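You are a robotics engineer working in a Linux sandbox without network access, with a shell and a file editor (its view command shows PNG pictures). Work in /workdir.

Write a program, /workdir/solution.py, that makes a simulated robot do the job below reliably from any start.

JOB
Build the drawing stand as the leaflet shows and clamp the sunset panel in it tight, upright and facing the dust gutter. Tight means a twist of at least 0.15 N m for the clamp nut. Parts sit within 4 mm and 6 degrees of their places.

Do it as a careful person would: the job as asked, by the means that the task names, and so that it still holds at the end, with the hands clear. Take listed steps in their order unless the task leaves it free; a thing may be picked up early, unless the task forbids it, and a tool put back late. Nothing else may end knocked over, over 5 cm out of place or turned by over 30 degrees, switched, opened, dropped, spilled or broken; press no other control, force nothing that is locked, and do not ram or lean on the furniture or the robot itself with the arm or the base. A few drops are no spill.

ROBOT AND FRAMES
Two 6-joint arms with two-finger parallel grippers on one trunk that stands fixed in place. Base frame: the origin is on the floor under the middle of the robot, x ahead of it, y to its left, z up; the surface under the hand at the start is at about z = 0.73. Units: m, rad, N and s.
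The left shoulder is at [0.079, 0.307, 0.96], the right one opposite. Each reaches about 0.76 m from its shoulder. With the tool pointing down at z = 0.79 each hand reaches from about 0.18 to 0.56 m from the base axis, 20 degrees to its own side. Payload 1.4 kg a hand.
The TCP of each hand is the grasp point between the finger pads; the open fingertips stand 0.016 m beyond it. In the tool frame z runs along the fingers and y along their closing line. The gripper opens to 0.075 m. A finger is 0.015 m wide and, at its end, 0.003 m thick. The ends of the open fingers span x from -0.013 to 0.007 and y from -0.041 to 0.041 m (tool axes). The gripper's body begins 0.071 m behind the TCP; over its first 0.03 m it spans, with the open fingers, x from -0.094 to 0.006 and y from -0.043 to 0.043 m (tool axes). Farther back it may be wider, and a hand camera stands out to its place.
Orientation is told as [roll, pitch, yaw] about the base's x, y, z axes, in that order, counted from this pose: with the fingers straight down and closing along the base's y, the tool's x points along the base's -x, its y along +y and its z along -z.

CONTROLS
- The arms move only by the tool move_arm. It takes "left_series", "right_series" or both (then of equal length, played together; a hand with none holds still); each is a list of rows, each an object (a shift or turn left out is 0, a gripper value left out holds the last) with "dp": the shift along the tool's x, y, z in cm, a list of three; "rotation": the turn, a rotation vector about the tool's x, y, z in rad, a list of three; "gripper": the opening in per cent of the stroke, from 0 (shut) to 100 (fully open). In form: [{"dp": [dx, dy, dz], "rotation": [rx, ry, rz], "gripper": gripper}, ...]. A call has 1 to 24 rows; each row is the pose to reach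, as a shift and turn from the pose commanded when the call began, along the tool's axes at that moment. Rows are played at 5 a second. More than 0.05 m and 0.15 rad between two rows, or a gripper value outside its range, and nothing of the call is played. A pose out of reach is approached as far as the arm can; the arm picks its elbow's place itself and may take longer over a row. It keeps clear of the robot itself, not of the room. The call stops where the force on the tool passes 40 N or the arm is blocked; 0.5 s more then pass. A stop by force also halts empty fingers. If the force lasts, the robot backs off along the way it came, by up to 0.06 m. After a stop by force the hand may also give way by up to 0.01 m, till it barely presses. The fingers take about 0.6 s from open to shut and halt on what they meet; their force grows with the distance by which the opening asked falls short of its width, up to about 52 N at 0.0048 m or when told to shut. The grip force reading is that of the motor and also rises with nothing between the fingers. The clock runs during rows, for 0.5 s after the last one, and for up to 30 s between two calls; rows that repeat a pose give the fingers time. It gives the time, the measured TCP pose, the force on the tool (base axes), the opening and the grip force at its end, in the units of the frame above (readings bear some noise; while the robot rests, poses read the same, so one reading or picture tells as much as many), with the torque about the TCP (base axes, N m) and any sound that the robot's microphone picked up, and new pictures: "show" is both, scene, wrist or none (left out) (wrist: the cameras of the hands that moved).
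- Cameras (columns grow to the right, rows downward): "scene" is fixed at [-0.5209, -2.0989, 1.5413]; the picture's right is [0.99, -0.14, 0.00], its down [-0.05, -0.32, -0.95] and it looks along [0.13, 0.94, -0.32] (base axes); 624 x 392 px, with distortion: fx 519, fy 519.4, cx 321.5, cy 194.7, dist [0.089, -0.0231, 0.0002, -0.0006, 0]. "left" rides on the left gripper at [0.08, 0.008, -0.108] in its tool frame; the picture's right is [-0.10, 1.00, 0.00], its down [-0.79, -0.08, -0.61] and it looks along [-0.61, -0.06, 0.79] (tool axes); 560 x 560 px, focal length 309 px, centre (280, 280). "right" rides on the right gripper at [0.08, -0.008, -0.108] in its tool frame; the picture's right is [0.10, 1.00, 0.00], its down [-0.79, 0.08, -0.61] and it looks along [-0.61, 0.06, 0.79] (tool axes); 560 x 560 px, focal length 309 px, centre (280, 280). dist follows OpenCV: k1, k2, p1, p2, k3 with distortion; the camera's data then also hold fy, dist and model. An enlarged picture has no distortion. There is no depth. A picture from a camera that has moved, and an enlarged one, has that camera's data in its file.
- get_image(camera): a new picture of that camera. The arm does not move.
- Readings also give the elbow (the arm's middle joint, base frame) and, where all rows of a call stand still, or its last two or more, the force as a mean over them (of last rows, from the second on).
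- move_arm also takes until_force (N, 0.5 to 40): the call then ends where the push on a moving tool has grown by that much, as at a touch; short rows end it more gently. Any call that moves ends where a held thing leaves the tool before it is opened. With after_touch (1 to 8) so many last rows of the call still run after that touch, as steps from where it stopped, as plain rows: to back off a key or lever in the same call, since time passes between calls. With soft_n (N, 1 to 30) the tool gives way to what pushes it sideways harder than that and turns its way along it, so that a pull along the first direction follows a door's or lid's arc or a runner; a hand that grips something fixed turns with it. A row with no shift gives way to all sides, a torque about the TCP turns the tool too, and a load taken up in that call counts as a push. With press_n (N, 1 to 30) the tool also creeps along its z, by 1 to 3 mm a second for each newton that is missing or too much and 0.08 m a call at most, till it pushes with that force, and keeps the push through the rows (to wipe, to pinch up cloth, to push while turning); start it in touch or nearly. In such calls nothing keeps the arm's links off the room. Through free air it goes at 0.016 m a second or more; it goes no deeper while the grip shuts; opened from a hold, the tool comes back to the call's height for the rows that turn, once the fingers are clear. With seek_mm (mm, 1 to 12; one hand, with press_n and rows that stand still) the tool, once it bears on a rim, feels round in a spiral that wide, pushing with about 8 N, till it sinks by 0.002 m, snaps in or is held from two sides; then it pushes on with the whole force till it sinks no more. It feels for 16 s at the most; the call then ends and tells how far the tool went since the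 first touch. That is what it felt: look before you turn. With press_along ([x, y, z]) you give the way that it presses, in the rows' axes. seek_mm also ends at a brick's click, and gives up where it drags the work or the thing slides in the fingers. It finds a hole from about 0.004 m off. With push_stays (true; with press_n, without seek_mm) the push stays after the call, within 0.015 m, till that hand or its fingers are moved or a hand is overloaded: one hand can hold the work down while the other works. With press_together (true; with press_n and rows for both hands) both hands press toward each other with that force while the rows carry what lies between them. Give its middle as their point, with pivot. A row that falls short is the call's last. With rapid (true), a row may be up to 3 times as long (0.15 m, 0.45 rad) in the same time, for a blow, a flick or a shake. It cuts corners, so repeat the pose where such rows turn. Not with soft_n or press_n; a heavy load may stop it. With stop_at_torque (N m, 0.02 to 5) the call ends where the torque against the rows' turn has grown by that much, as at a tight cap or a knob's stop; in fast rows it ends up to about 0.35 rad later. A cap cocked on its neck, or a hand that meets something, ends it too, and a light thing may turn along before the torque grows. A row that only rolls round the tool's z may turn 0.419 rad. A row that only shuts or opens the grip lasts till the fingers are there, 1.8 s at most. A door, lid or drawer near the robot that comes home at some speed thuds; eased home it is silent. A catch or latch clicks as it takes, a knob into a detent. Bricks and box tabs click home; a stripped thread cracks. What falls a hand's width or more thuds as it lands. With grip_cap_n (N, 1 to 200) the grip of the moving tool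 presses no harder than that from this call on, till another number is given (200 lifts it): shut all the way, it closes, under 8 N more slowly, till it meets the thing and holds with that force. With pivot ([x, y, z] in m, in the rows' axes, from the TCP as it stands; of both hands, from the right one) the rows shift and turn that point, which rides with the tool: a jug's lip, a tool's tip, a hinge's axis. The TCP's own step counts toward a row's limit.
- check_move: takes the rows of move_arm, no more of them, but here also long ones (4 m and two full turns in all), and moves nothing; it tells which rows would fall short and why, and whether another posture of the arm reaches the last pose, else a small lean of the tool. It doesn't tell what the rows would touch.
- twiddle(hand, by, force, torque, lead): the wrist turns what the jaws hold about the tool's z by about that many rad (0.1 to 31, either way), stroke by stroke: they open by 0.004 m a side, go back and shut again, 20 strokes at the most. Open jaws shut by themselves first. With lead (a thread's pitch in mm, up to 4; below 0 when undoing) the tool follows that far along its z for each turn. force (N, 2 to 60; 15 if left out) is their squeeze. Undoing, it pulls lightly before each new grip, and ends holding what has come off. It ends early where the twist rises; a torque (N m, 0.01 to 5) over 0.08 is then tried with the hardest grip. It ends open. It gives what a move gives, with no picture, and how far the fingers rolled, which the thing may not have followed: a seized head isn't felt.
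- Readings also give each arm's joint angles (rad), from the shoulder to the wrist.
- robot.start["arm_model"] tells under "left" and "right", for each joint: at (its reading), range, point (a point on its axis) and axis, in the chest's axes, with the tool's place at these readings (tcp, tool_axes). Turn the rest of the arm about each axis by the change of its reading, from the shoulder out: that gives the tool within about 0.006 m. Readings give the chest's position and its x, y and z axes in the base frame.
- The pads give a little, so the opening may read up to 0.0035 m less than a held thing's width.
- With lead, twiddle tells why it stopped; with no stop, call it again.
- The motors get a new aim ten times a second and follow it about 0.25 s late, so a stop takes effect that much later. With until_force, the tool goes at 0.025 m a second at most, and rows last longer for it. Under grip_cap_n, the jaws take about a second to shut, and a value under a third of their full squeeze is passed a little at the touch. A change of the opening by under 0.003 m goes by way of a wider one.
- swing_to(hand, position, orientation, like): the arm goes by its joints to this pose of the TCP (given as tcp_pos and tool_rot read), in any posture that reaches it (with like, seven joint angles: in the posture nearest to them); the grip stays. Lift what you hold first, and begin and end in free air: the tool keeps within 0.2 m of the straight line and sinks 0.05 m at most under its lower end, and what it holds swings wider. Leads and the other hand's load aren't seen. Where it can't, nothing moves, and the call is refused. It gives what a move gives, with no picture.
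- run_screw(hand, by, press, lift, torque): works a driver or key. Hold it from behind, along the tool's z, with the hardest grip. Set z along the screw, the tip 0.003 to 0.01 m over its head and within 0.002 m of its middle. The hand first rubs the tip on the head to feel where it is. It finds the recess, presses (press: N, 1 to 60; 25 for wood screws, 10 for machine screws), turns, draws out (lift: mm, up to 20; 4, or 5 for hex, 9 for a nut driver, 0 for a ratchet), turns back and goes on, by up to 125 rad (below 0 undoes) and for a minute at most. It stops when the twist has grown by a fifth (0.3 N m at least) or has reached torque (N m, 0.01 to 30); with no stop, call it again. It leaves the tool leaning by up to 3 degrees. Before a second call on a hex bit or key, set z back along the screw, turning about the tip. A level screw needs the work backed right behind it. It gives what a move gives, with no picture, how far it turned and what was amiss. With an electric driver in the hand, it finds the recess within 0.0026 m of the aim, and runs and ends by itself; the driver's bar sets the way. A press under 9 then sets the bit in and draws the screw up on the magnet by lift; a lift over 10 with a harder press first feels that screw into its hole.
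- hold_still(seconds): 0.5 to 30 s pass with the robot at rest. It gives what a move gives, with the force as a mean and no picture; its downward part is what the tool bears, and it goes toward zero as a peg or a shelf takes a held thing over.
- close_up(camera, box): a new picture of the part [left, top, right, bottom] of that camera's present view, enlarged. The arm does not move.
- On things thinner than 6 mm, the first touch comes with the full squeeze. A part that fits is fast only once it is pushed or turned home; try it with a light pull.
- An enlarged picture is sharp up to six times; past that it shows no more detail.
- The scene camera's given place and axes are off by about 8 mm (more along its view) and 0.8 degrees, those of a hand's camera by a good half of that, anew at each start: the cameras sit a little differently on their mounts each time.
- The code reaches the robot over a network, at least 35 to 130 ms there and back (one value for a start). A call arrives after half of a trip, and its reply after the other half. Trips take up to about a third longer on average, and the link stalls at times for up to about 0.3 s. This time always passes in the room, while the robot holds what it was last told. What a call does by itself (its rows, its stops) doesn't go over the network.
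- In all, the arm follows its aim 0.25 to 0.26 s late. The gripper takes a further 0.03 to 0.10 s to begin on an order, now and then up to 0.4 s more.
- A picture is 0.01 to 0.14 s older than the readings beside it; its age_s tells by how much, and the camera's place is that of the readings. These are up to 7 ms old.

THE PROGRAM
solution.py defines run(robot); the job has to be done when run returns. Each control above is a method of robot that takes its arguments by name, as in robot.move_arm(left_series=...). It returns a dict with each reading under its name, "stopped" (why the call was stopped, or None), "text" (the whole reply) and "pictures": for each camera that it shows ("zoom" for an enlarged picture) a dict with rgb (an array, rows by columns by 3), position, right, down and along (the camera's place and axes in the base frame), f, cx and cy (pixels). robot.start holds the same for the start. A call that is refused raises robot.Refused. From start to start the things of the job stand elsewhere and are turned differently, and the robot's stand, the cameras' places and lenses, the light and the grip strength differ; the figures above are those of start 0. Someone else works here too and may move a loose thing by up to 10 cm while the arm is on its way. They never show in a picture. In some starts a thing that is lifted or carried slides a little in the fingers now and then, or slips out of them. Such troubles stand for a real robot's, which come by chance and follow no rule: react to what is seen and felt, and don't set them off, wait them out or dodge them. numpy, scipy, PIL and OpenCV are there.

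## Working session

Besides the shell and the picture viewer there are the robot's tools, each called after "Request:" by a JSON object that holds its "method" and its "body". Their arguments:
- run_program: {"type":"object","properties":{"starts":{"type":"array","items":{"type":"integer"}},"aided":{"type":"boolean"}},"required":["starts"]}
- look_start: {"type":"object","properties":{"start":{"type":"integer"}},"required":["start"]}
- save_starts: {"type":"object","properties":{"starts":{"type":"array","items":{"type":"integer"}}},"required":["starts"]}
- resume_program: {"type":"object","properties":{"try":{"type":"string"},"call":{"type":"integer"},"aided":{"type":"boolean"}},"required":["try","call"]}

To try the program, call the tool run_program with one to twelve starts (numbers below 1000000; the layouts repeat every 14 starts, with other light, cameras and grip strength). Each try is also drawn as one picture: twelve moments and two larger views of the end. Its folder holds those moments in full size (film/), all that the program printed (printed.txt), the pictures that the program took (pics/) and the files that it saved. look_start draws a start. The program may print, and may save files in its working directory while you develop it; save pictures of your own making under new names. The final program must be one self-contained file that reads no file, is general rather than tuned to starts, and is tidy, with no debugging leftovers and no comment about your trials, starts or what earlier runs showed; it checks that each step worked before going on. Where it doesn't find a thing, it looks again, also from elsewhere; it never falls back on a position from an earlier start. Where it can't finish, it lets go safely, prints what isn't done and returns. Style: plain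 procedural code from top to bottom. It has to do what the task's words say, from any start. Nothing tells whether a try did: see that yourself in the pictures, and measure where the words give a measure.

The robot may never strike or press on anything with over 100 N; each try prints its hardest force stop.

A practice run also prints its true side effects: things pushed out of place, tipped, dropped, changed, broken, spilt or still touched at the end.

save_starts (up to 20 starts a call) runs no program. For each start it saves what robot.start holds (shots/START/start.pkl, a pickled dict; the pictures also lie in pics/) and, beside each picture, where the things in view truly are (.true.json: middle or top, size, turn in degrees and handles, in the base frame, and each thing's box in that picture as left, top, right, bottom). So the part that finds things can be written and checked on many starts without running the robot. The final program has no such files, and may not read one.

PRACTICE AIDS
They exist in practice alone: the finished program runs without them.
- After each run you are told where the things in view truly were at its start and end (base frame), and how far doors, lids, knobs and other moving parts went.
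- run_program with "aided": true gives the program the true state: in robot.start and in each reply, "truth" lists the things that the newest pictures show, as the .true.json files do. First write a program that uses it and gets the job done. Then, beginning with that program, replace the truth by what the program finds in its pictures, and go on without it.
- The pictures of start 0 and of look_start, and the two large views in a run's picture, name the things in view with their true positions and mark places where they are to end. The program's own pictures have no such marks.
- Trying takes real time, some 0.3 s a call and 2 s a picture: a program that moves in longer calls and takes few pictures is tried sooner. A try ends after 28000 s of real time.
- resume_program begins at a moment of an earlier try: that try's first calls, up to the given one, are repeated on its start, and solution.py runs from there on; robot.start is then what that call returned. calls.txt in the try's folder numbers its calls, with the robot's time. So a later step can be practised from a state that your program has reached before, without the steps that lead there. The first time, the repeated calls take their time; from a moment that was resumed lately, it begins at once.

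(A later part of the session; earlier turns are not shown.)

```bash
cd /workdir; wc -l src/*; cat mk.sh chk.sh; cat src/p6z_find.py
```

```text
   190 src/p1_frames.py
   148 src/p2_models.py
   142 src/p3_filter.py
   204 src/p4_edges.py
   329 src/p5_motion.py
   125 src/p6_look.py
   259 src/p6z_find.py
   272 src/p7_grasp.py
   156 src/p8_build.py
   265 src/p9_fit.py
    70 src/q1_nut.py
    57 src/q2_job.py
  2217 total
#!/bin/bash
# mk.sh            -> final solution;  mk.sh exp.py -> with the dev harness and that experiment
cd /workdir; export LC_ALL=C
if [ -z "$1" ]; then cat src/[pq][0-9]*.py > solution.py; else cat src/[pq][0-9]*.py dev/harness.py "$1" > solution.py; fi
python -c "import ast;ast.parse(open('/workdir/solution.py').read())"
cd /workdir; python - <<'F'
import importlib.util,sys
spec=importlib.util.spec_from_file_location('s','/workdir/solution.py');m=importlib.util.module_from_spec(spec);spec.loader.exec_module(m)
import builtins,dis,types
def names(c):
    for i in dis.get_instructions(c):
        if i.opname=='LOAD_GLOBAL': yield i.argval
    for k in c.co_consts:
        if isinstance(k,types.CodeType): yield from names(k)
code=compile(open('/workdir/solution.py').read(),'s','exec')
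print('undefined:',{n for n in names(code) if not hasattr(m,n) and not hasattr(builtins,n)})
F
# ---------------------------------------------------------------- finding things

WORK_AREA = np.array([[0.17, 0.8], [-0.7, 0.62]])
# Colour bands: from and to which share of a thing's height, and there the least and the most of its tints
# over those of the surroundings. The panel shows blue sea below and purple sky above.
WOOD = [(0.14, 0.86, (0.3, 0.1), (2.5, 1.3))]
COLOURS = {"gutter": [(0.14, 0.86, (-0.8, -0.8), (0.05, -0.04))], "nut": [(0.14, 0.86, (0.3, 0.45), (5, 5))],
           "board": [(0.14, 0.86, (-0.5, -0.5), (0.5, 0.5))],
           "panel": [(0.3, 0.38, (-2, -2), (-0.1, 0)), (0.8, 0.95, (-0.25, -0.7), (0.45, -0.02))]}
# Things that are set out with their front towards the worker: the least cosine of their turn away from that.
FACING = {"board": 0.9, "panel": 0.0}
# Wood shows its edges best, and a thing that is known no longer misleads the search for the next.
SEARCH_ORDER = ("base", "board", "ledge", "post 1", "post 2", "rail", "block", "panel", "clamp", "gutter", "nut")
# Postures of the left arm that show the table; the right arm takes their mirror images.
SURVEY = np.array([[-0.7, -0.15, -0.05, 1.42, 0, -0.5], [-0.3, 0.35, -0.15, 1.25, -0.15, 1.3],
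                   [-0.35, 0.28, 0.08, 0.7, -0.7, 0.7], [-0.55, 0.4, -0.7, 1.42, 0.15, -0.4],
                   [0.2, 0.35, -0.65, 1.42, 0, 0.1], [0.3, -0.2, 0.15, 1.42, 0, 0]])
# Turns that change a thing's looks only a little.
LOOKALIKES = {"clamp": (PI / 2, PI, -PI / 2), "ledge": (PI,)}


def tipped(thing, angle):
    """A thing's poses on level ground when it is tipped by this angle from how it rests; a long one only rolls."""
    resting = RESTING.get(thing.kind, np.eye(4))
    if angle == 0:
        return resting[None]
    poses = np.array([turn(axis, way * angle) @ resting for axis in (X, Y) for way in (1, -1)])
    heights = corners(thing, poses)[..., 2]
    return (shift(z=-heights.min(1)) @ poses)[np.ptp(heights, axis=1) < 0.07]


def has_tumbled(thing):
    up = RESTING.get(thing.kind, np.eye(4))[2, :3]
    return ((place_of(thing) @ SYMMETRIES[thing.kind])[:, 2, :3] @ up).max() < 0.6


def rested(w, thing, poses):
    """Poses on the table, raised where they lie on the drawing board and tilted where they lie across its edge."""
    board = w.things["board"]
    if board.pose is None:
        return poses if thing is board else shift(z=0.008) @ poses
    local = inv(board.pose) @ poses
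    outward = np.array([[0, -1, 0], [1, 0, 0], [-1, 0, 0]])
    beyond = corners(thing, local) @ outward.T - [0, 0.37, 0.37]
    side = beyond.mean(1).argmax(1)
    beyond = beyond[np.arange(len(poses)), :, side]
    near, far, step = beyond.min(1), beyond.max(1), BOARD_Z - TABLE_Z
    angle = np.where((near < 0) & (near + far > 0), np.arctan2(step, far), 0)
    edge = frame(outward[side] * [0.37, 0, 0])
    tilt = twist(np.c_[0 * local[:, :3, 3], angle[:, None] * np.cross([0, 0, 1], outward[side])])
    return board.pose @ shift(z=step * (near < 0)) @ edge @ tilt @ inv(edge) @ local


def slots(w):
    """The two poses in which the panel can stand in its block."""
    return w.things["block"].pose @ SYMMETRIES["block"] @ RESTING["panel"]


def plain_edges(form, lying):
    """The edge samples of a shape in a resting pose that can be seen from most sides."""
    eyes = inv(turn(Z, np.arange(8) * PI / 4 + 0.3) @ shift(0.4, 0, 0.5)) @ lying
    hidden = [hidden_by(apply(T, form.edges[:, :3]), T, form.boxes, -0.0001) for T in eyes]
    return form.edges[(np.mean(hidden, 0) < 0.3) & (form.edges[:, 6] == 0)]


def pose_distance(thing, A, B):
    """About how far the ends of a thing lie apart in two poses, minding that it may be symmetric."""
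    lever = np.r_[np.ptp(thing.shape.bounds, axis=1) / 2, 1]
    return np.min([norm((A - B @ same) * lever, axis=(-1, -2)) for same in SYMMETRIES[thing.kind]], 0)


def mark_open_ground(w, view, level):
    """Note the pixels of a view that show the work area and nothing known above a level, and the edge pixels among them."""
    camera, board = camera_pose(view.hand), w.things["board"]
    blockers = sight_blockers(w, view.hand, board) + ([] if board.pose is None else [(inv(camera) @ board.pose, NEIGHBOURS)])
    grid = np.stack(np.meshgrid(*[np.arange(3.5, view.size, 8)] * 2), -1)
    spots = on_level(view, camera, grid.reshape(-1, 2), level)
    free = in_sight(view, apply(inv(camera), spots), blockers) & (box_distance(spots[:, :2], WORK_AREA[None]) < 0.15)
    view.free = cv2.resize(free.reshape(grid.shape[:2]).astype(np.uint8), (view.size, view.size)) > 0
    view.free_edges = view.edge_pixels[view.free[pixel_of(view, view.edge_pixels[:, 0])]]


def on_level(view, camera, uv, height):
    """Where the rays through picture points come down to this height."""
    rays = np.insert((uv - view.centre) / view.f, 2, 1, -1) @ camera[:3, :3].T
    return camera[:3, 3] + rays * (camera[2, 3] - height) / np.maximum(-rays[..., 2:], 0.01)


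def edge_support(view, camera, edges, poses, blur):
    """How well edge samples, at each of these poses in the room, lie on edges that run their way and not across it."""
    uv, normals = edge_normals(view, inv(camera) @ poses, edges[:, :3], edges[:, 3:6])
    pixels, sector = pixel_of(view, uv), sector_of(normals)
    seen = (abs(uv - view.size / 2) < view.size / 2 - 2).all(-1) & view.free[pixels]
    along, across = (1 / (1 + (view.distance[(k % DIRECTIONS, *pixels)] / (4 * blur)) ** 2) for k in (sector, sector + DIRECTIONS // 2))
    return ((along - 0.35 * across) * seen).sum(-1) / (seen.sum(-1) + 0.25 * len(edges))


def possible(w, thing, places):
    """Which of these places on the table can be the thing's. The nuts beside the other kit belong to that."""
    allowed = (box_distance(places[:, :2, 3], WORK_AREA[None]) < 0) & (places[:, 0, 1] > FACING.get(thing.kind, -2))
    if thing.kind == "nut" and is_known(w.things["board"]):
        allowed &= apply(inv(w.things["board"].pose), places[:, :3, 3])[:, 0] > -0.3
    return allowed


def guesses(w, view, thing, lying, count):
    """Likely resting poses of a thing in one view, with their support.

    Edge samples of the thing are laid on edge pixels at random, and the best of these poses are improved.
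    """
    camera, edges = camera_pose(view.hand), plain_edges(thing.shape, lying)
    points, along = apply(lying, edges[:, :3]), edges[:, 3:6] @ lying[:3, :3].T
    sample = w.random.choice(np.flatnonzero(abs(along[:, 2]) < 0.3), count)
    heights = points[sample, 2, None, None] + (TABLE_Z if thing.kind == "board" else BOARD_Z - 0.003)
    spots = on_level(view, camera, w.random.choice(view.free_edges, count), heights)
    way = spots[:, 1] - spots[:, 0]
    yaw = np.arctan2(way[:, 1], way[:, 0]) - np.arctan2(along[sample, 1], along[sample, 0]) + PI * w.random.integers(2, size=count)
    places = shift(*spots[:, 0, :2].T, TABLE_Z) @ turn(Z, yaw) @ shift(*-points[sample, :2].T)
    places = places[possible(w, thing, places)]
    size = norm(np.ptp(thing.shape.bounds, axis=1))
    for blur, keep, samples in ((4, 30, 36), (3, 14, 50), (2, 6, 70), (1.5, 3, 100)):
        if len(places) == 0:
            return []
        poses = rested(w, thing, places @ lying)
        support = edge_support(view, camera, w.random.permutation(edges)[:samples], poses, blur)
        ranked, best = np.argsort(-support)[:400], []
        while len(ranked) and len(best) < keep:
            best.append(ranked[0])
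            ranked = ranked[pose_distance(thing, poses[ranked], poses[ranked[0]]) > 0.012]
        x, y, swing = w.random.normal(size=(3, 40, len(best))) * np.linspace(0, 1.5 * blur * MM, 40)[:, None]
        places = (places[best] @ shift(x, y) @ turn(Z, 2 * swing / size)).reshape(-1, 4, 4)
    return list(zip(support[best], poses[best]))


def colour_fits(w, view, thing, T):
    """Whether a thing at T has the right colours in a view."""
    blockers, bounds, verdicts = sight_blockers(w, view.hand, thing), thing.shape.bounds, []
    for bottom, top, low, high in COLOURS.get(thing.kind, WOOD):
        inside = bounds[:, 0] + w.random.uniform([0.14, 0.14, bottom], [0.86, 0.86, top], (80, 3)) * np.ptp(bounds, axis=1)
        points = apply(inv(camera_pose(view.hand)) @ T, inside)
        points = points[in_sight(view, points, blockers)]
        if len(points) >= 8:
            colours = tints(view.picture["rgb"][pixel_of(view, project(view, points))]) - view.tint
            verdicts.append(((colours > low) & (colours < high)).all(1).mean() > 0.4)
    return any(verdicts) and all(verdicts)


def sunk_in(w, thing, T):
    """How deep a thing at T would lie in the other parts."""
    points = thing_balls(thing)
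    core = (points + points.mean(0)) / 2
    return -gap_to(moved_balls(T, np.r_[points, core]), solids(w, [thing.name, "board", "panel", "block"])[2:])


def evidence(w, thing, views):
    """Follow a guess through the views, the first being the one that it came from. Tells how well they bear it out."""
    total, coloured = 0, []
    for view in views:
        recall(w, view.postures)
        fit = fit_thing(w, view, thing)
        if fit and fit.count >= 25:
            total += witness(thing, fit)
            if fit.share > 0.55 and fit.support > 0.25 and fit.surprise < 30:
                learn(w, fit)
                coloured.append(colour_fits(w, view, thing, place_of(thing)))
        if total <= 0 or not coloured:
            return 0
    if thing.kind != "board" and sunk_in(w, thing, place_of(thing)) > 0.006:
        total /= 3
    return total * min(2 * np.mean(coloured), 1)


def likely_poses(w, view, thing):
    """Guesses at a thing in one view. One that has been handled may have tumbled, also onto the base or into its seat."""
    lyings, likely = list(tipped(thing, 0)), []
    if thing.grips_tried:
        lyings += [shift(z=w.random.uniform(0.01, 0.03)) @ lyings[0], *tipped(thing, PI / 2), tipped(thing, PI)[0]]
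        likely += [(0.5, place_of(parent_of(w, thing)) @ JOINTS[thing.name].seat)]
    mark_open_ground(w, view, BOARD_Z + 0.025 * bool(thing.grips_tried))
    for lying in lyings if len(view.free_edges) else []:
        likely += guesses(w, view, thing, lying, 3000)
    if thing.kind == "panel" and is_known(w.things["block"]):
        slotted = slots(w) @ turn(X, w.random.uniform(-0.06, 0.06))
        likely += [(0.9, T) for T in slotted[possible(w, thing, slotted)]]
    return [(support, T, view) for support, T in likely if colour_fits(w, view, thing, T)]


def find(w, thing, views, least):
    """Search the views for a thing that rests on the table or the board. Gives the weight of the evidence.

    If no place has more for it than `least`, all stays as it was.
    """
    unchanged = snapshot(w)
    thing.pose, thing.carrier, found, tried = None, None, [], []
    before, postures = snapshot(w), [hand.joints for hand in w.hands]
    for view in views:
        recall(w, view.postures)
        found += likely_poses(w, view, thing)
    doubt, tilt = 0.008 if known(w) else 0.04, 0.001 if thing.kind in ("board", "block") else 0.06
    alike, most = [turn(Z, angle) for angle in LOOKALIKES.get(thing.kind, ())], 10
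    if thing.grips_tried:
        found = [guess for guess in found if sunk_in(w, thing, guess[1]) < 0.012]
        alike, most, tilt = alike + [turn(X, PI), turn(Y, PI)], 30, 0.15

    def try_out(T, view):
        roll_back(w, before)
        assume(w, thing, None, T, [doubt, doubt, 0.05 * tilt + 0.0003, tilt, tilt, 0.06])
        weight = evidence(w, thing, sorted(views, key=lambda v: (v is not view, v.hand is not view.hand)))
        weight *= 0.9 if has_tumbled(thing) else 1
        tried.append(SimpleNamespace(weight=weight, state=snapshot(w), guess=T, view=view, pose=thing.pose))

    for _, T, view in sorted(found, key=lambda guess: -guess[0]):
        if len(tried) < most and sum(pose_distance(thing, T, trial.guess) < 0.015 for trial in tried) < 2:
            try_out(T, view)
    best, centre = max(tried, key=lambda trial: trial.weight, default=None), frame(thing.shape.bounds.mean(1))
    for turned in alike if best else []:
        try_out(best.pose @ centre @ turned @ inv(centre), best.view)
    best = max(tried, key=lambda trial: trial.weight, default=None)
    better = best is not None and best.weight > least
    roll_back(w, best.state if better else unchanged)
    recall(w, postures)
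    return best.weight if better else None


def look_around(w, spread):
    """Pictures of the whole work area from above all that stands on it, each with the fits of the known things."""
    for hand in w.hands:
        park(w, other_hand(w, hand))
        for posture in [] if held_by(w, hand) else SURVEY * [hand.side, 1, 1, 1, hand.side, hand.side]:
            options = posture + w.random.normal(size=(40, 6)) * np.linspace(spread, 0.35, 40)[:, None]
            options = np.clip(options, JOINT_LOW + 0.11, JOINT_HIGH - 0.11)
            balls = arm_balls(hand, true_angles(hand, options), STROKE)
            above = ((balls[..., 2] - balls[..., 3] > 0.94) & (balls[..., 0] < 0.55)).all(1)
            for joints in options[above & (clearance(w, hand, options) > 0.02)][:1]:
                travel(w, hand, joints, STROKE)
                view = take_view(w, hand)
                if not hand.sees_fingers:
                    hand.sees_fingers = follow_fingers(w, view)
                view.fits = follow_things(w, view)
                yield view


def survey(w):
    """Look round, from new places each time, until every loose thing has been seen where it is."""
    unsure = [w.things[name] for name in SEARCH_ORDER if w.things[name].carrier is None]
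    for spread in (0.05 * bool(known(w)), 0.2, 0.2, 0.3):
        views = list(look_around(w, spread))
        weights = {t.name: sum(witness(t, v.fits[t.name]) for v in views if t.name in v.fits) for t in unsure}
        for thing in unsure + unsure:
            if weights[thing.name] < 0.8:
                weights[thing.name] = find(w, thing, views, max(weights[thing.name] + 0.1, 0.3)) or weights[thing.name]
        unsure = [thing for thing in unsure if weights[thing.name] < 0.3 or thing.trust < 0]
        if not unsure:
            return
    missing = [thing.name for thing in unsure if thing.trust <= 0]
    if missing:
        raise Failed("cannot find the " + " and the ".join(missing))
```

```bash
cd /workdir; cat src/p7_grasp.py
```

```text
# ---------------------------------------------------------------- taking things and putting them down

def grips_at(point, closing, width, depths, cost=0.0):
    """Tool poses in a thing's frame that pinch it at a point (mm), closing along a level direction, from all round."""
    about, depth, flip = (v.ravel() for v in np.meshgrid(np.radians(np.arange(0, 360, 5)), depths, (0, PI)))
    tools = frame(np.array(point) * MM) @ turn(Z, closing + flip) @ turn(Y, about) @ DOWN @ shift(z=(depth - 16) * MM)
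    return [SimpleNamespace(tool=T, width=width * MM, cost=cost + 0.06 * (max(depths) - d)) for T, d in zip(tools, depth)]


def grip_table(grips, upright=0.6):
    """Grips as arrays. `upright` is the cost of a radian between the fingers and the thing's own downward direction."""
    tools = np.array([g.tool for g in grips])
    return SimpleNamespace(tools=tools, widths=np.array([g.width for g in grips]),
                           costs=np.array([g.cost for g in grips]) + upright * np.arccos(np.clip(-tools[:, 2, 2], -1, 1)))


GRIPS = {
    "post": grip_table([g for s in (-1, 1) for g in grips_at((0, 0, 85 * s), PI / 2, 18, (6, 7), 1.2)
                        + [g for z in (64, 45, 25) for g in grips_at((0, 0, z * s), PI / 2, 26, (5, 7), z / 200)]], 0),
    "ledge": grip_table([g for x in (0, -15, 15, -30, 30, -44, 44) for g in grips_at((x, 0, 16), 0, 36, (5, 10), abs(x) / 100)]),
    "gutter": grip_table([g for x in (0, -25, 25, -55, 55) for g in grips_at((x, 0, 14), 0, 34, (4, 7), abs(x) / 60)]),
    "rail": grip_table([g for x in (0, -20, 20, -40, 40) for g in grips_at((x, 0, 14), 0, 22, (5, 10), abs(x) / 60)]
                       + [g for a in range(6) for g in grips_at((0, 0, 38), a * PI / 6, 5, (5, 10), 3)]),
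    "panel": grip_table([g for x in (-80, 80) for z in (55, 70, 85, 100) for g in grips_at((x, 0, z), 0, 6, (5, 8))], 0),
    "clamp": grip_table([g for y in (0, -12, 12) for g in grips_at((0, y, 17), PI / 2, 50, (6, 10), abs(y) / 40)]
                        + [g for x in (0, -12, 12) for g in grips_at((x, 0, 15), 0, 53, (6, 10), abs(x) / 40)]),
    "nut": grip_table([g for a in range(12) for g in grips_at((0, 0, 9), a * PI / 12, 27, (4, 6))]),
}
# The hand may come at a light thing askew (about the vertical, and leaning sideways): it turns as the fingers shut.
SKEWS = np.array(list(itertools.product((0, -0.15, 0.15, -0.3, 0.3, -0.45, 0.45), (0, -0.15, 0.15, -0.3, 0.3))))
PANEL_SKEWS = np.array([(s * swivel, 0) for swivel in np.arange(0, 0.66, 0.05) for s in (-1, 1)])
LET_GO = {"gutter": 0.007, "panel": -0.0025}
IN_HAND = [0.002, 0.001, 0.002, 0.02, 0.04, 0.02]
NUDGED = np.array([0.002, 0.002, 0.0002, 0.002, 0.002, 0.015])
JUST_PUT = [0.003, 0.003, 0.001, 0.01, 0.01, 0.03]


def backed_off(tools, distance, towards=(0, 0, 1)):
    """The same tool poses, drawn back between this direction and along the fingers, but not along their closing line."""
    way = towards - tools[..., :3, 2] - (tools[..., :3, 1] @ towards)[..., None] * tools[..., :3, 1]
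    return frame(distance * way / norm(way, axis=-1, keepdims=True).clip(0.1)) @ tools


def withdraw(w, hand, distance, pace=0.01, opening=None, towards=(0, 0, 1)):
    """Draw the hand back, as far as the arm can."""
    joints, room = joints_for(hand, backed_off(tool_pose(hand), np.linspace(0, distance, 4)[1:, None], towards))
    go_through(w, hand, joints[:max(np.cumprod(room > -0.02).sum(), 1)], pace, opening=opening)


def reach_cost(hand, *stages):
    """The cost of nearing a joint's limit, for tool poses given stage by stage; infinite where out of reach."""
    room = np.min([reach(hand, tools)[2] for tools in stages], 0)
    return np.where(room > 0.02, 6 * np.maximum(0.15 - room, 0), np.inf)


def touch_cost(w, hand, costs, openings, without, *stages):
    """Add to finite costs that of coming near anything with the open hand; infinite where it would touch."""
    costs, around = costs.copy(), solids(w, without)
    fingers = len(finger_balls(0))
    for tools, opening in itertools.product(stages, np.unique(openings)):
        chosen = np.isfinite(costs) & (openings == opening)
        if chosen.any():
            balls = arm_balls(hand, reach(hand, tools[chosen])[0], min(opening, STROKE))
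            arm_gap, finger_gap = gap_to(balls[:, :-fingers], around), gap_to(balls[:, -fingers:], around)
            costs[chosen] += np.where(np.minimum(arm_gap, finger_gap) > 0.0012, (130 * np.maximum(0.012 - arm_gap, 0)) ** 2, np.inf)
    return costs


def ways_to_take(w, hand, thing, T, chosen, skews):
    """For each chosen grip on a thing at T: the least cost of taking it so, the tool pose, and the opening.

    Grips like those that were tried before cost a little more.
    """
    grips = GRIPS[thing.kind]
    square = T @ grips.tools[chosen]
    own_costs = grips.costs[chosen].copy()
    for tried in (grips.tools[grip] for name, grip in thing.grips_tried if name == hand.name):
        own_costs += 0.3 * np.exp(-norm(untwist(inv(tried) @ grips.tools[chosen]) / np.repeat([0.03, 0.4], 3), axis=1) ** 2)
    ways = SimpleNamespace(costs=np.full(len(square), np.inf), tools=square.copy(), openings=np.zeros(len(square)))
    for swivel, lean in skews:
        if 4 * abs(swivel) + 6 * abs(lean) > ways.costs.min(initial=np.inf) + 0.7:
            continue
        tips = frame((square @ shift(z=0.01))[:, :3, 3])
        tools = shift(z=0.02 * abs(lean)) @ tips @ turn(Z, swivel) @ inv(tips) @ square
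        tools = tools @ shift(z=0.01) @ turn(X, lean) @ shift(z=-0.01)
        effort = own_costs + 4 * abs(swivel) + 6 * abs(lean) + reach_cost(hand, tools, backed_off(tools, 0.05))
        for play_room, extra in ((0.024, 0), (0.012, 0.5)):
            openings = grips.widths[chosen] * (1 + swivel ** 2) + play_room + 0.02 * abs(swivel)
            costs = np.where((effort + extra < ways.costs) & (tools[:, 2, 2] < 0), effort + extra, np.inf)
            costs = touch_cost(w, hand, costs, openings, (), tools, backed_off(tools, 0.02), backed_off(tools, 0.05))
            better = costs < ways.costs
            ways.costs[better], ways.tools[better], ways.openings[better] = costs[better], tools[better], openings[better]
    return ways


def cost_to_put(w, hand, thing, T, chosen, height):
    """The cost, for each chosen grip, of lowering a thing to T from this height and letting go.

    It is better if the hand's own camera has the thing's foot in view, and not from straight above.
    """
    grips = GRIPS[thing.kind]
    tools = T @ grips.tools[chosen]
    stages = tools, shift(z=height) @ tools, backed_off(tools, 0.03)
    cameras = tools @ hand.mount
    sight = [*T[:2, 3], corners(thing, T)[:, 2].min()] - cameras[:, :3, 3]
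    sight /= norm(sight, axis=1)[:, None]
    blind = ((sight * cameras[:, :3, 2]).sum(1) < 0.79) | (sight[:, 2] < -0.95)
    openings = grips.widths[chosen] + LET_GO.get(thing.kind, 0.012)
    return touch_cost(w, hand, reach_cost(hand, *stages) + 0.4 * blind, openings, [thing.name], *stages)


def outline_gap(thing, poses, T, bounds):
    """How far, seen from above, a thing at each of these poses stays from a box at T."""
    ours = corners(thing, poses)[..., :2]
    theirs = apply(T, np.array(list(itertools.product(*bounds))))[:, :2]
    axes = np.concatenate([poses[:, :2, :3], np.broadcast_to(T[:2, :3], (len(poses), 2, 3))], 2) + 1e-9
    axes = axes / norm(axes, axis=1, keepdims=True)
    a, b = ours @ axes, theirs @ axes
    return np.maximum(a.min(1) - b.max(1), b.min(1) - a.max(1)).max(1)


def free_room(w, thing, poses):
    """How far, seen from above, a thing at each of these poses stays from all other things."""
    around = [(place_of(t), t.shape.bounds) for t in known(w) if t is not thing and t.kind != "board"]
    around += [(place_of(w.things["board"]), box) for box in NEIGHBOURS]
    return np.min([outline_gap(thing, poses, *other) for other in around], 0)


def resting_places(w, thing):
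    """Where a thing can lie flat on the table or the board, clear of the others and of the site. The panel rests in its block."""
    board, base = w.things["board"], w.things["base"]
    if thing.kind == "panel":
        return slots(w)
    x, y, yaw = (v.ravel() for v in np.meshgrid(np.arange(0.25, 0.54, 0.035), np.arange(-0.54, 0.5, 0.045), np.arange(12) * PI / 6))
    poses = shift(x, y, TABLE_Z) @ turn(Z, yaw) @ RESTING.get(thing.kind, np.eye(4))
    on_board = apply(inv(place_of(board)), corners(thing, poses))
    on_board = ((abs(on_board[..., 0]) < 0.36) & (on_board[..., 1] > 0.01)).all(1)
    poses[on_board, 2, 3] += BOARD_Z - TABLE_Z
    flat = on_board | (outline_gap(thing, poses, place_of(board), board.shape.bounds) > 0.012)
    room = np.minimum(free_room(w, thing, poses), outline_gap(thing, poses, building_site(w), base.shape.bounds) - 0.01)
    return poses[flat & (room > 0.025)]


def best_move(takes, put_costs, chosen, goal):
    """The cheapest pairing of taking and putting, given both for each hand."""
    moves = []
    for (hand, ways), costs, indices in zip(takes, put_costs, chosen):
        if len(indices):
            k = np.argmin(ways.costs[indices] + costs)
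            grip = indices[k]
            moves.append(SimpleNamespace(hand=hand, grip=grip, tool=ways.tools[grip], opening=ways.openings[grip],
                                         cost=ways.costs[grip] + costs[k], goal=goal))
    return min(moves, key=lambda move: move.cost, default=SimpleNamespace(cost=np.inf))


def plan_move(w, thing, goal=None, height=0.03):
    """How to bring a thing to a goal: at once (`final`) or by way of a resting place.

    Without a goal, the thing is only put out of the way. The rail may be fetched by its stud, but not fitted so.
    """
    grips = GRIPS[thing.kind]
    skews = PANEL_SKEWS if thing.kind == "panel" else SKEWS
    takes = [(hand, ways_to_take(w, hand, thing, place_of(thing), slice(None), skews)) for hand in w.hands]
    takeable = [np.flatnonzero(np.isfinite(ways.costs)) for _, ways in takes]
    best, final_costs = SimpleNamespace(cost=np.inf), np.full((2, len(grips.costs)), np.inf)
    fitting = np.flatnonzero(grips.widths > grips.widths.max() / 2)
    for symmetry in [] if goal is None else SYMMETRIES[thing.kind]:
        costs = [cost_to_put(w, hand, thing, goal @ symmetry, fitting, height) for hand in w.hands]
        final_costs[:, fitting] = np.minimum(final_costs[:, fitting], costs)
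        best = min(best, best_move(takes, costs, [fitting] * 2, goal @ symmetry), key=lambda move: move.cost)
    best.final = True
    if best.cost < (np.inf if thing.kind == "panel" else 2.5):
        return best
    if thing.kind == "panel":
        raise Failed("no hand can bring the panel from where it is to the stand")
    places = resting_places(w, thing)
    takeable = [indices[np.argsort(ways.costs[indices])[:40]] for indices, (_, ways) in zip(takeable, takes)]
    onward = [np.argsort(costs + grips.costs)[:min(30, np.isfinite(costs).sum())] for costs in final_costs]

    def rough(choices, costs):
        by_hand = [reach_cost(hand, places[:, None] @ grips.tools[k[::3]]) + c[k[::3]]
                   for hand, k, c in zip(w.hands, choices, costs)]
        return np.concatenate(by_hand, 1).min(1, initial=20)

    distance = norm(places[:, :2, 3] - (place_of(thing) if goal is None else goal)[:2, 3], axis=1)
    guess = distance + 2 * rough(takeable, [ways.costs for _, ways in takes]) + rough(onward, final_costs + grips.costs)
    for k in np.argsort(guess + w.random.random(len(guess)) * 0.3)[:25]:
        costs = [cost_to_put(w, hand, thing, places[k], indices, 0.04) for hand, indices in zip(w.hands, takeable)]
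        move = best_move(takes, costs, takeable, places[k])
        later = [ways_to_take(w, hand, thing, places[k], indices, SKEWS[:1]).costs + costs[indices]
                 for hand, indices, costs in zip(w.hands, onward, final_costs)]
        move.cost, move.final = move.cost + 1.5 + distance[k] + np.concatenate(later).min(initial=20), False
        best = min(best, move, key=lambda m: m.cost)
    if not np.isfinite(best.cost):
        raise Failed(f"no hand can take the {thing.name} where it lies")
    return best


def drawn_into_reach(hand, T, grip):
    """The posture that grips the panel squarely once its side edge has been drawn round as little as is needed."""
    hinge = frame((T @ shift(-grip[0, 3]))[:3, 3])
    tools = hinge @ turn(Z, 0.6 * PANEL_SKEWS[:, 0]) @ inv(hinge) @ T @ grip
    costs = reach_cost(hand, tools, shift(z=0.035) @ tools) + 10 * abs(PANEL_SKEWS[:, 0])
    if not np.isfinite(costs.min()):
        raise Failed("the panel is too far away")
    return postures_for(hand, tools[costs.argmin()])


def take(w, thing, move):
    """Close a hand on a thing as planned, looking on the way, and lift it."""
    hand, grips = move.hand, GRIPS[thing.kind]
    aim = inv(place_of(thing)) @ move.tool
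    thing.grips_tried.append((hand.name, move.grip))
    park(w, other_hand(w, hand))
    travel(w, hand, postures_for(hand, backed_off(move.tool, 0.05)), STROKE)
    for distance in (0.02, 0):
        add_doubt(w, thing, NUDGED)
        if not look(w, hand, thing) and not look_from_afar(w, other_hand(w, hand), thing):
            raise Failed(f"the {thing.name} is not where it was")
        glide(w, hand, backed_off(place_of(thing) @ aim, distance), 0.008, distance == 0, move.opening)
    if thing.kind == "panel":
        go_through(w, hand, [drawn_into_reach(hand, place_of(thing), grips.tools[move.grip])], 0.004, True, 0.022)
    set_grip(w, hand, 0)
    if abs(hand.width - grips.widths[move.grip] + 0.001) > 0.004:
        withdraw(w, hand, 0.04, 0.005, move.opening)
        raise Failed(f"the fingers missed the {thing.name}")
    assume(w, thing, hand, tool_pose(hand) @ inv(grips.tools[move.grip]), IN_HAND, tool_pose(hand))
    if thing.kind == "panel":
        glide(w, hand, shift(z=0.035) @ tool_pose(hand), 0.01)
    else:
        withdraw(w, hand, 0.05)
    if not look(w, hand, thing):
        loosen(w, thing, 0.5)


def last_holder(w, thing):
    return next(hand for hand in w.hands if hand.name == thing.grips_tried[-1][0])


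def gripped_end(hand, thing):
    """Towards which end (-1 or 1) of a thing's x axis the hand is."""
    return math.copysign(1, (inv(place_of(thing)) @ tool_pose(hand))[0, 3])


def let_go(w, hand, thing):
    """Open the fingers and draw them clear: upwards, or sideways off the panel's edge."""
    set_grip(w, hand, GRIPS[thing.kind].widths[thing.grips_tried[-1][1]] + max(LET_GO.get(thing.kind, 0.012), 0.0012))
    outward = gripped_end(hand, thing) * place_of(thing)[:3, 0]
    withdraw(w, hand, 0.04, towards=outward if thing.kind == "panel" else (0, 0, 1))


def put_down(w, thing, goal):
    hand = thing.carrier
    travel(w, hand, postures_for(hand, shift(z=0.035) @ goal @ inv(thing.pose)))
    look(w, hand, thing)
    glide(w, hand, shift(z=0.001) @ goal @ inv(thing.pose), 0.006)
    assume(w, thing, None, goal, JUST_PUT)
    let_go(w, hand, thing)
    look(w, hand, thing)


def put_aside(w, thing):
    """Lay a held thing on the nearest free place that its grip allows."""
    hand, places = thing.carrier, resting_places(w, thing)
    costs = reach_cost(hand, places @ inv(thing.pose)) + norm(places[:, :3, 3] - middle(thing), axis=1)
    for place in places[np.argsort(costs)[:60]]:
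        if np.isfinite(cost_to_put(w, hand, thing, place, [thing.grips_tried[-1][1]], 0.04)[0]):
            put_down(w, thing, place)
            return
    raise Failed(f"there is no place to lay the {thing.name} down")
```

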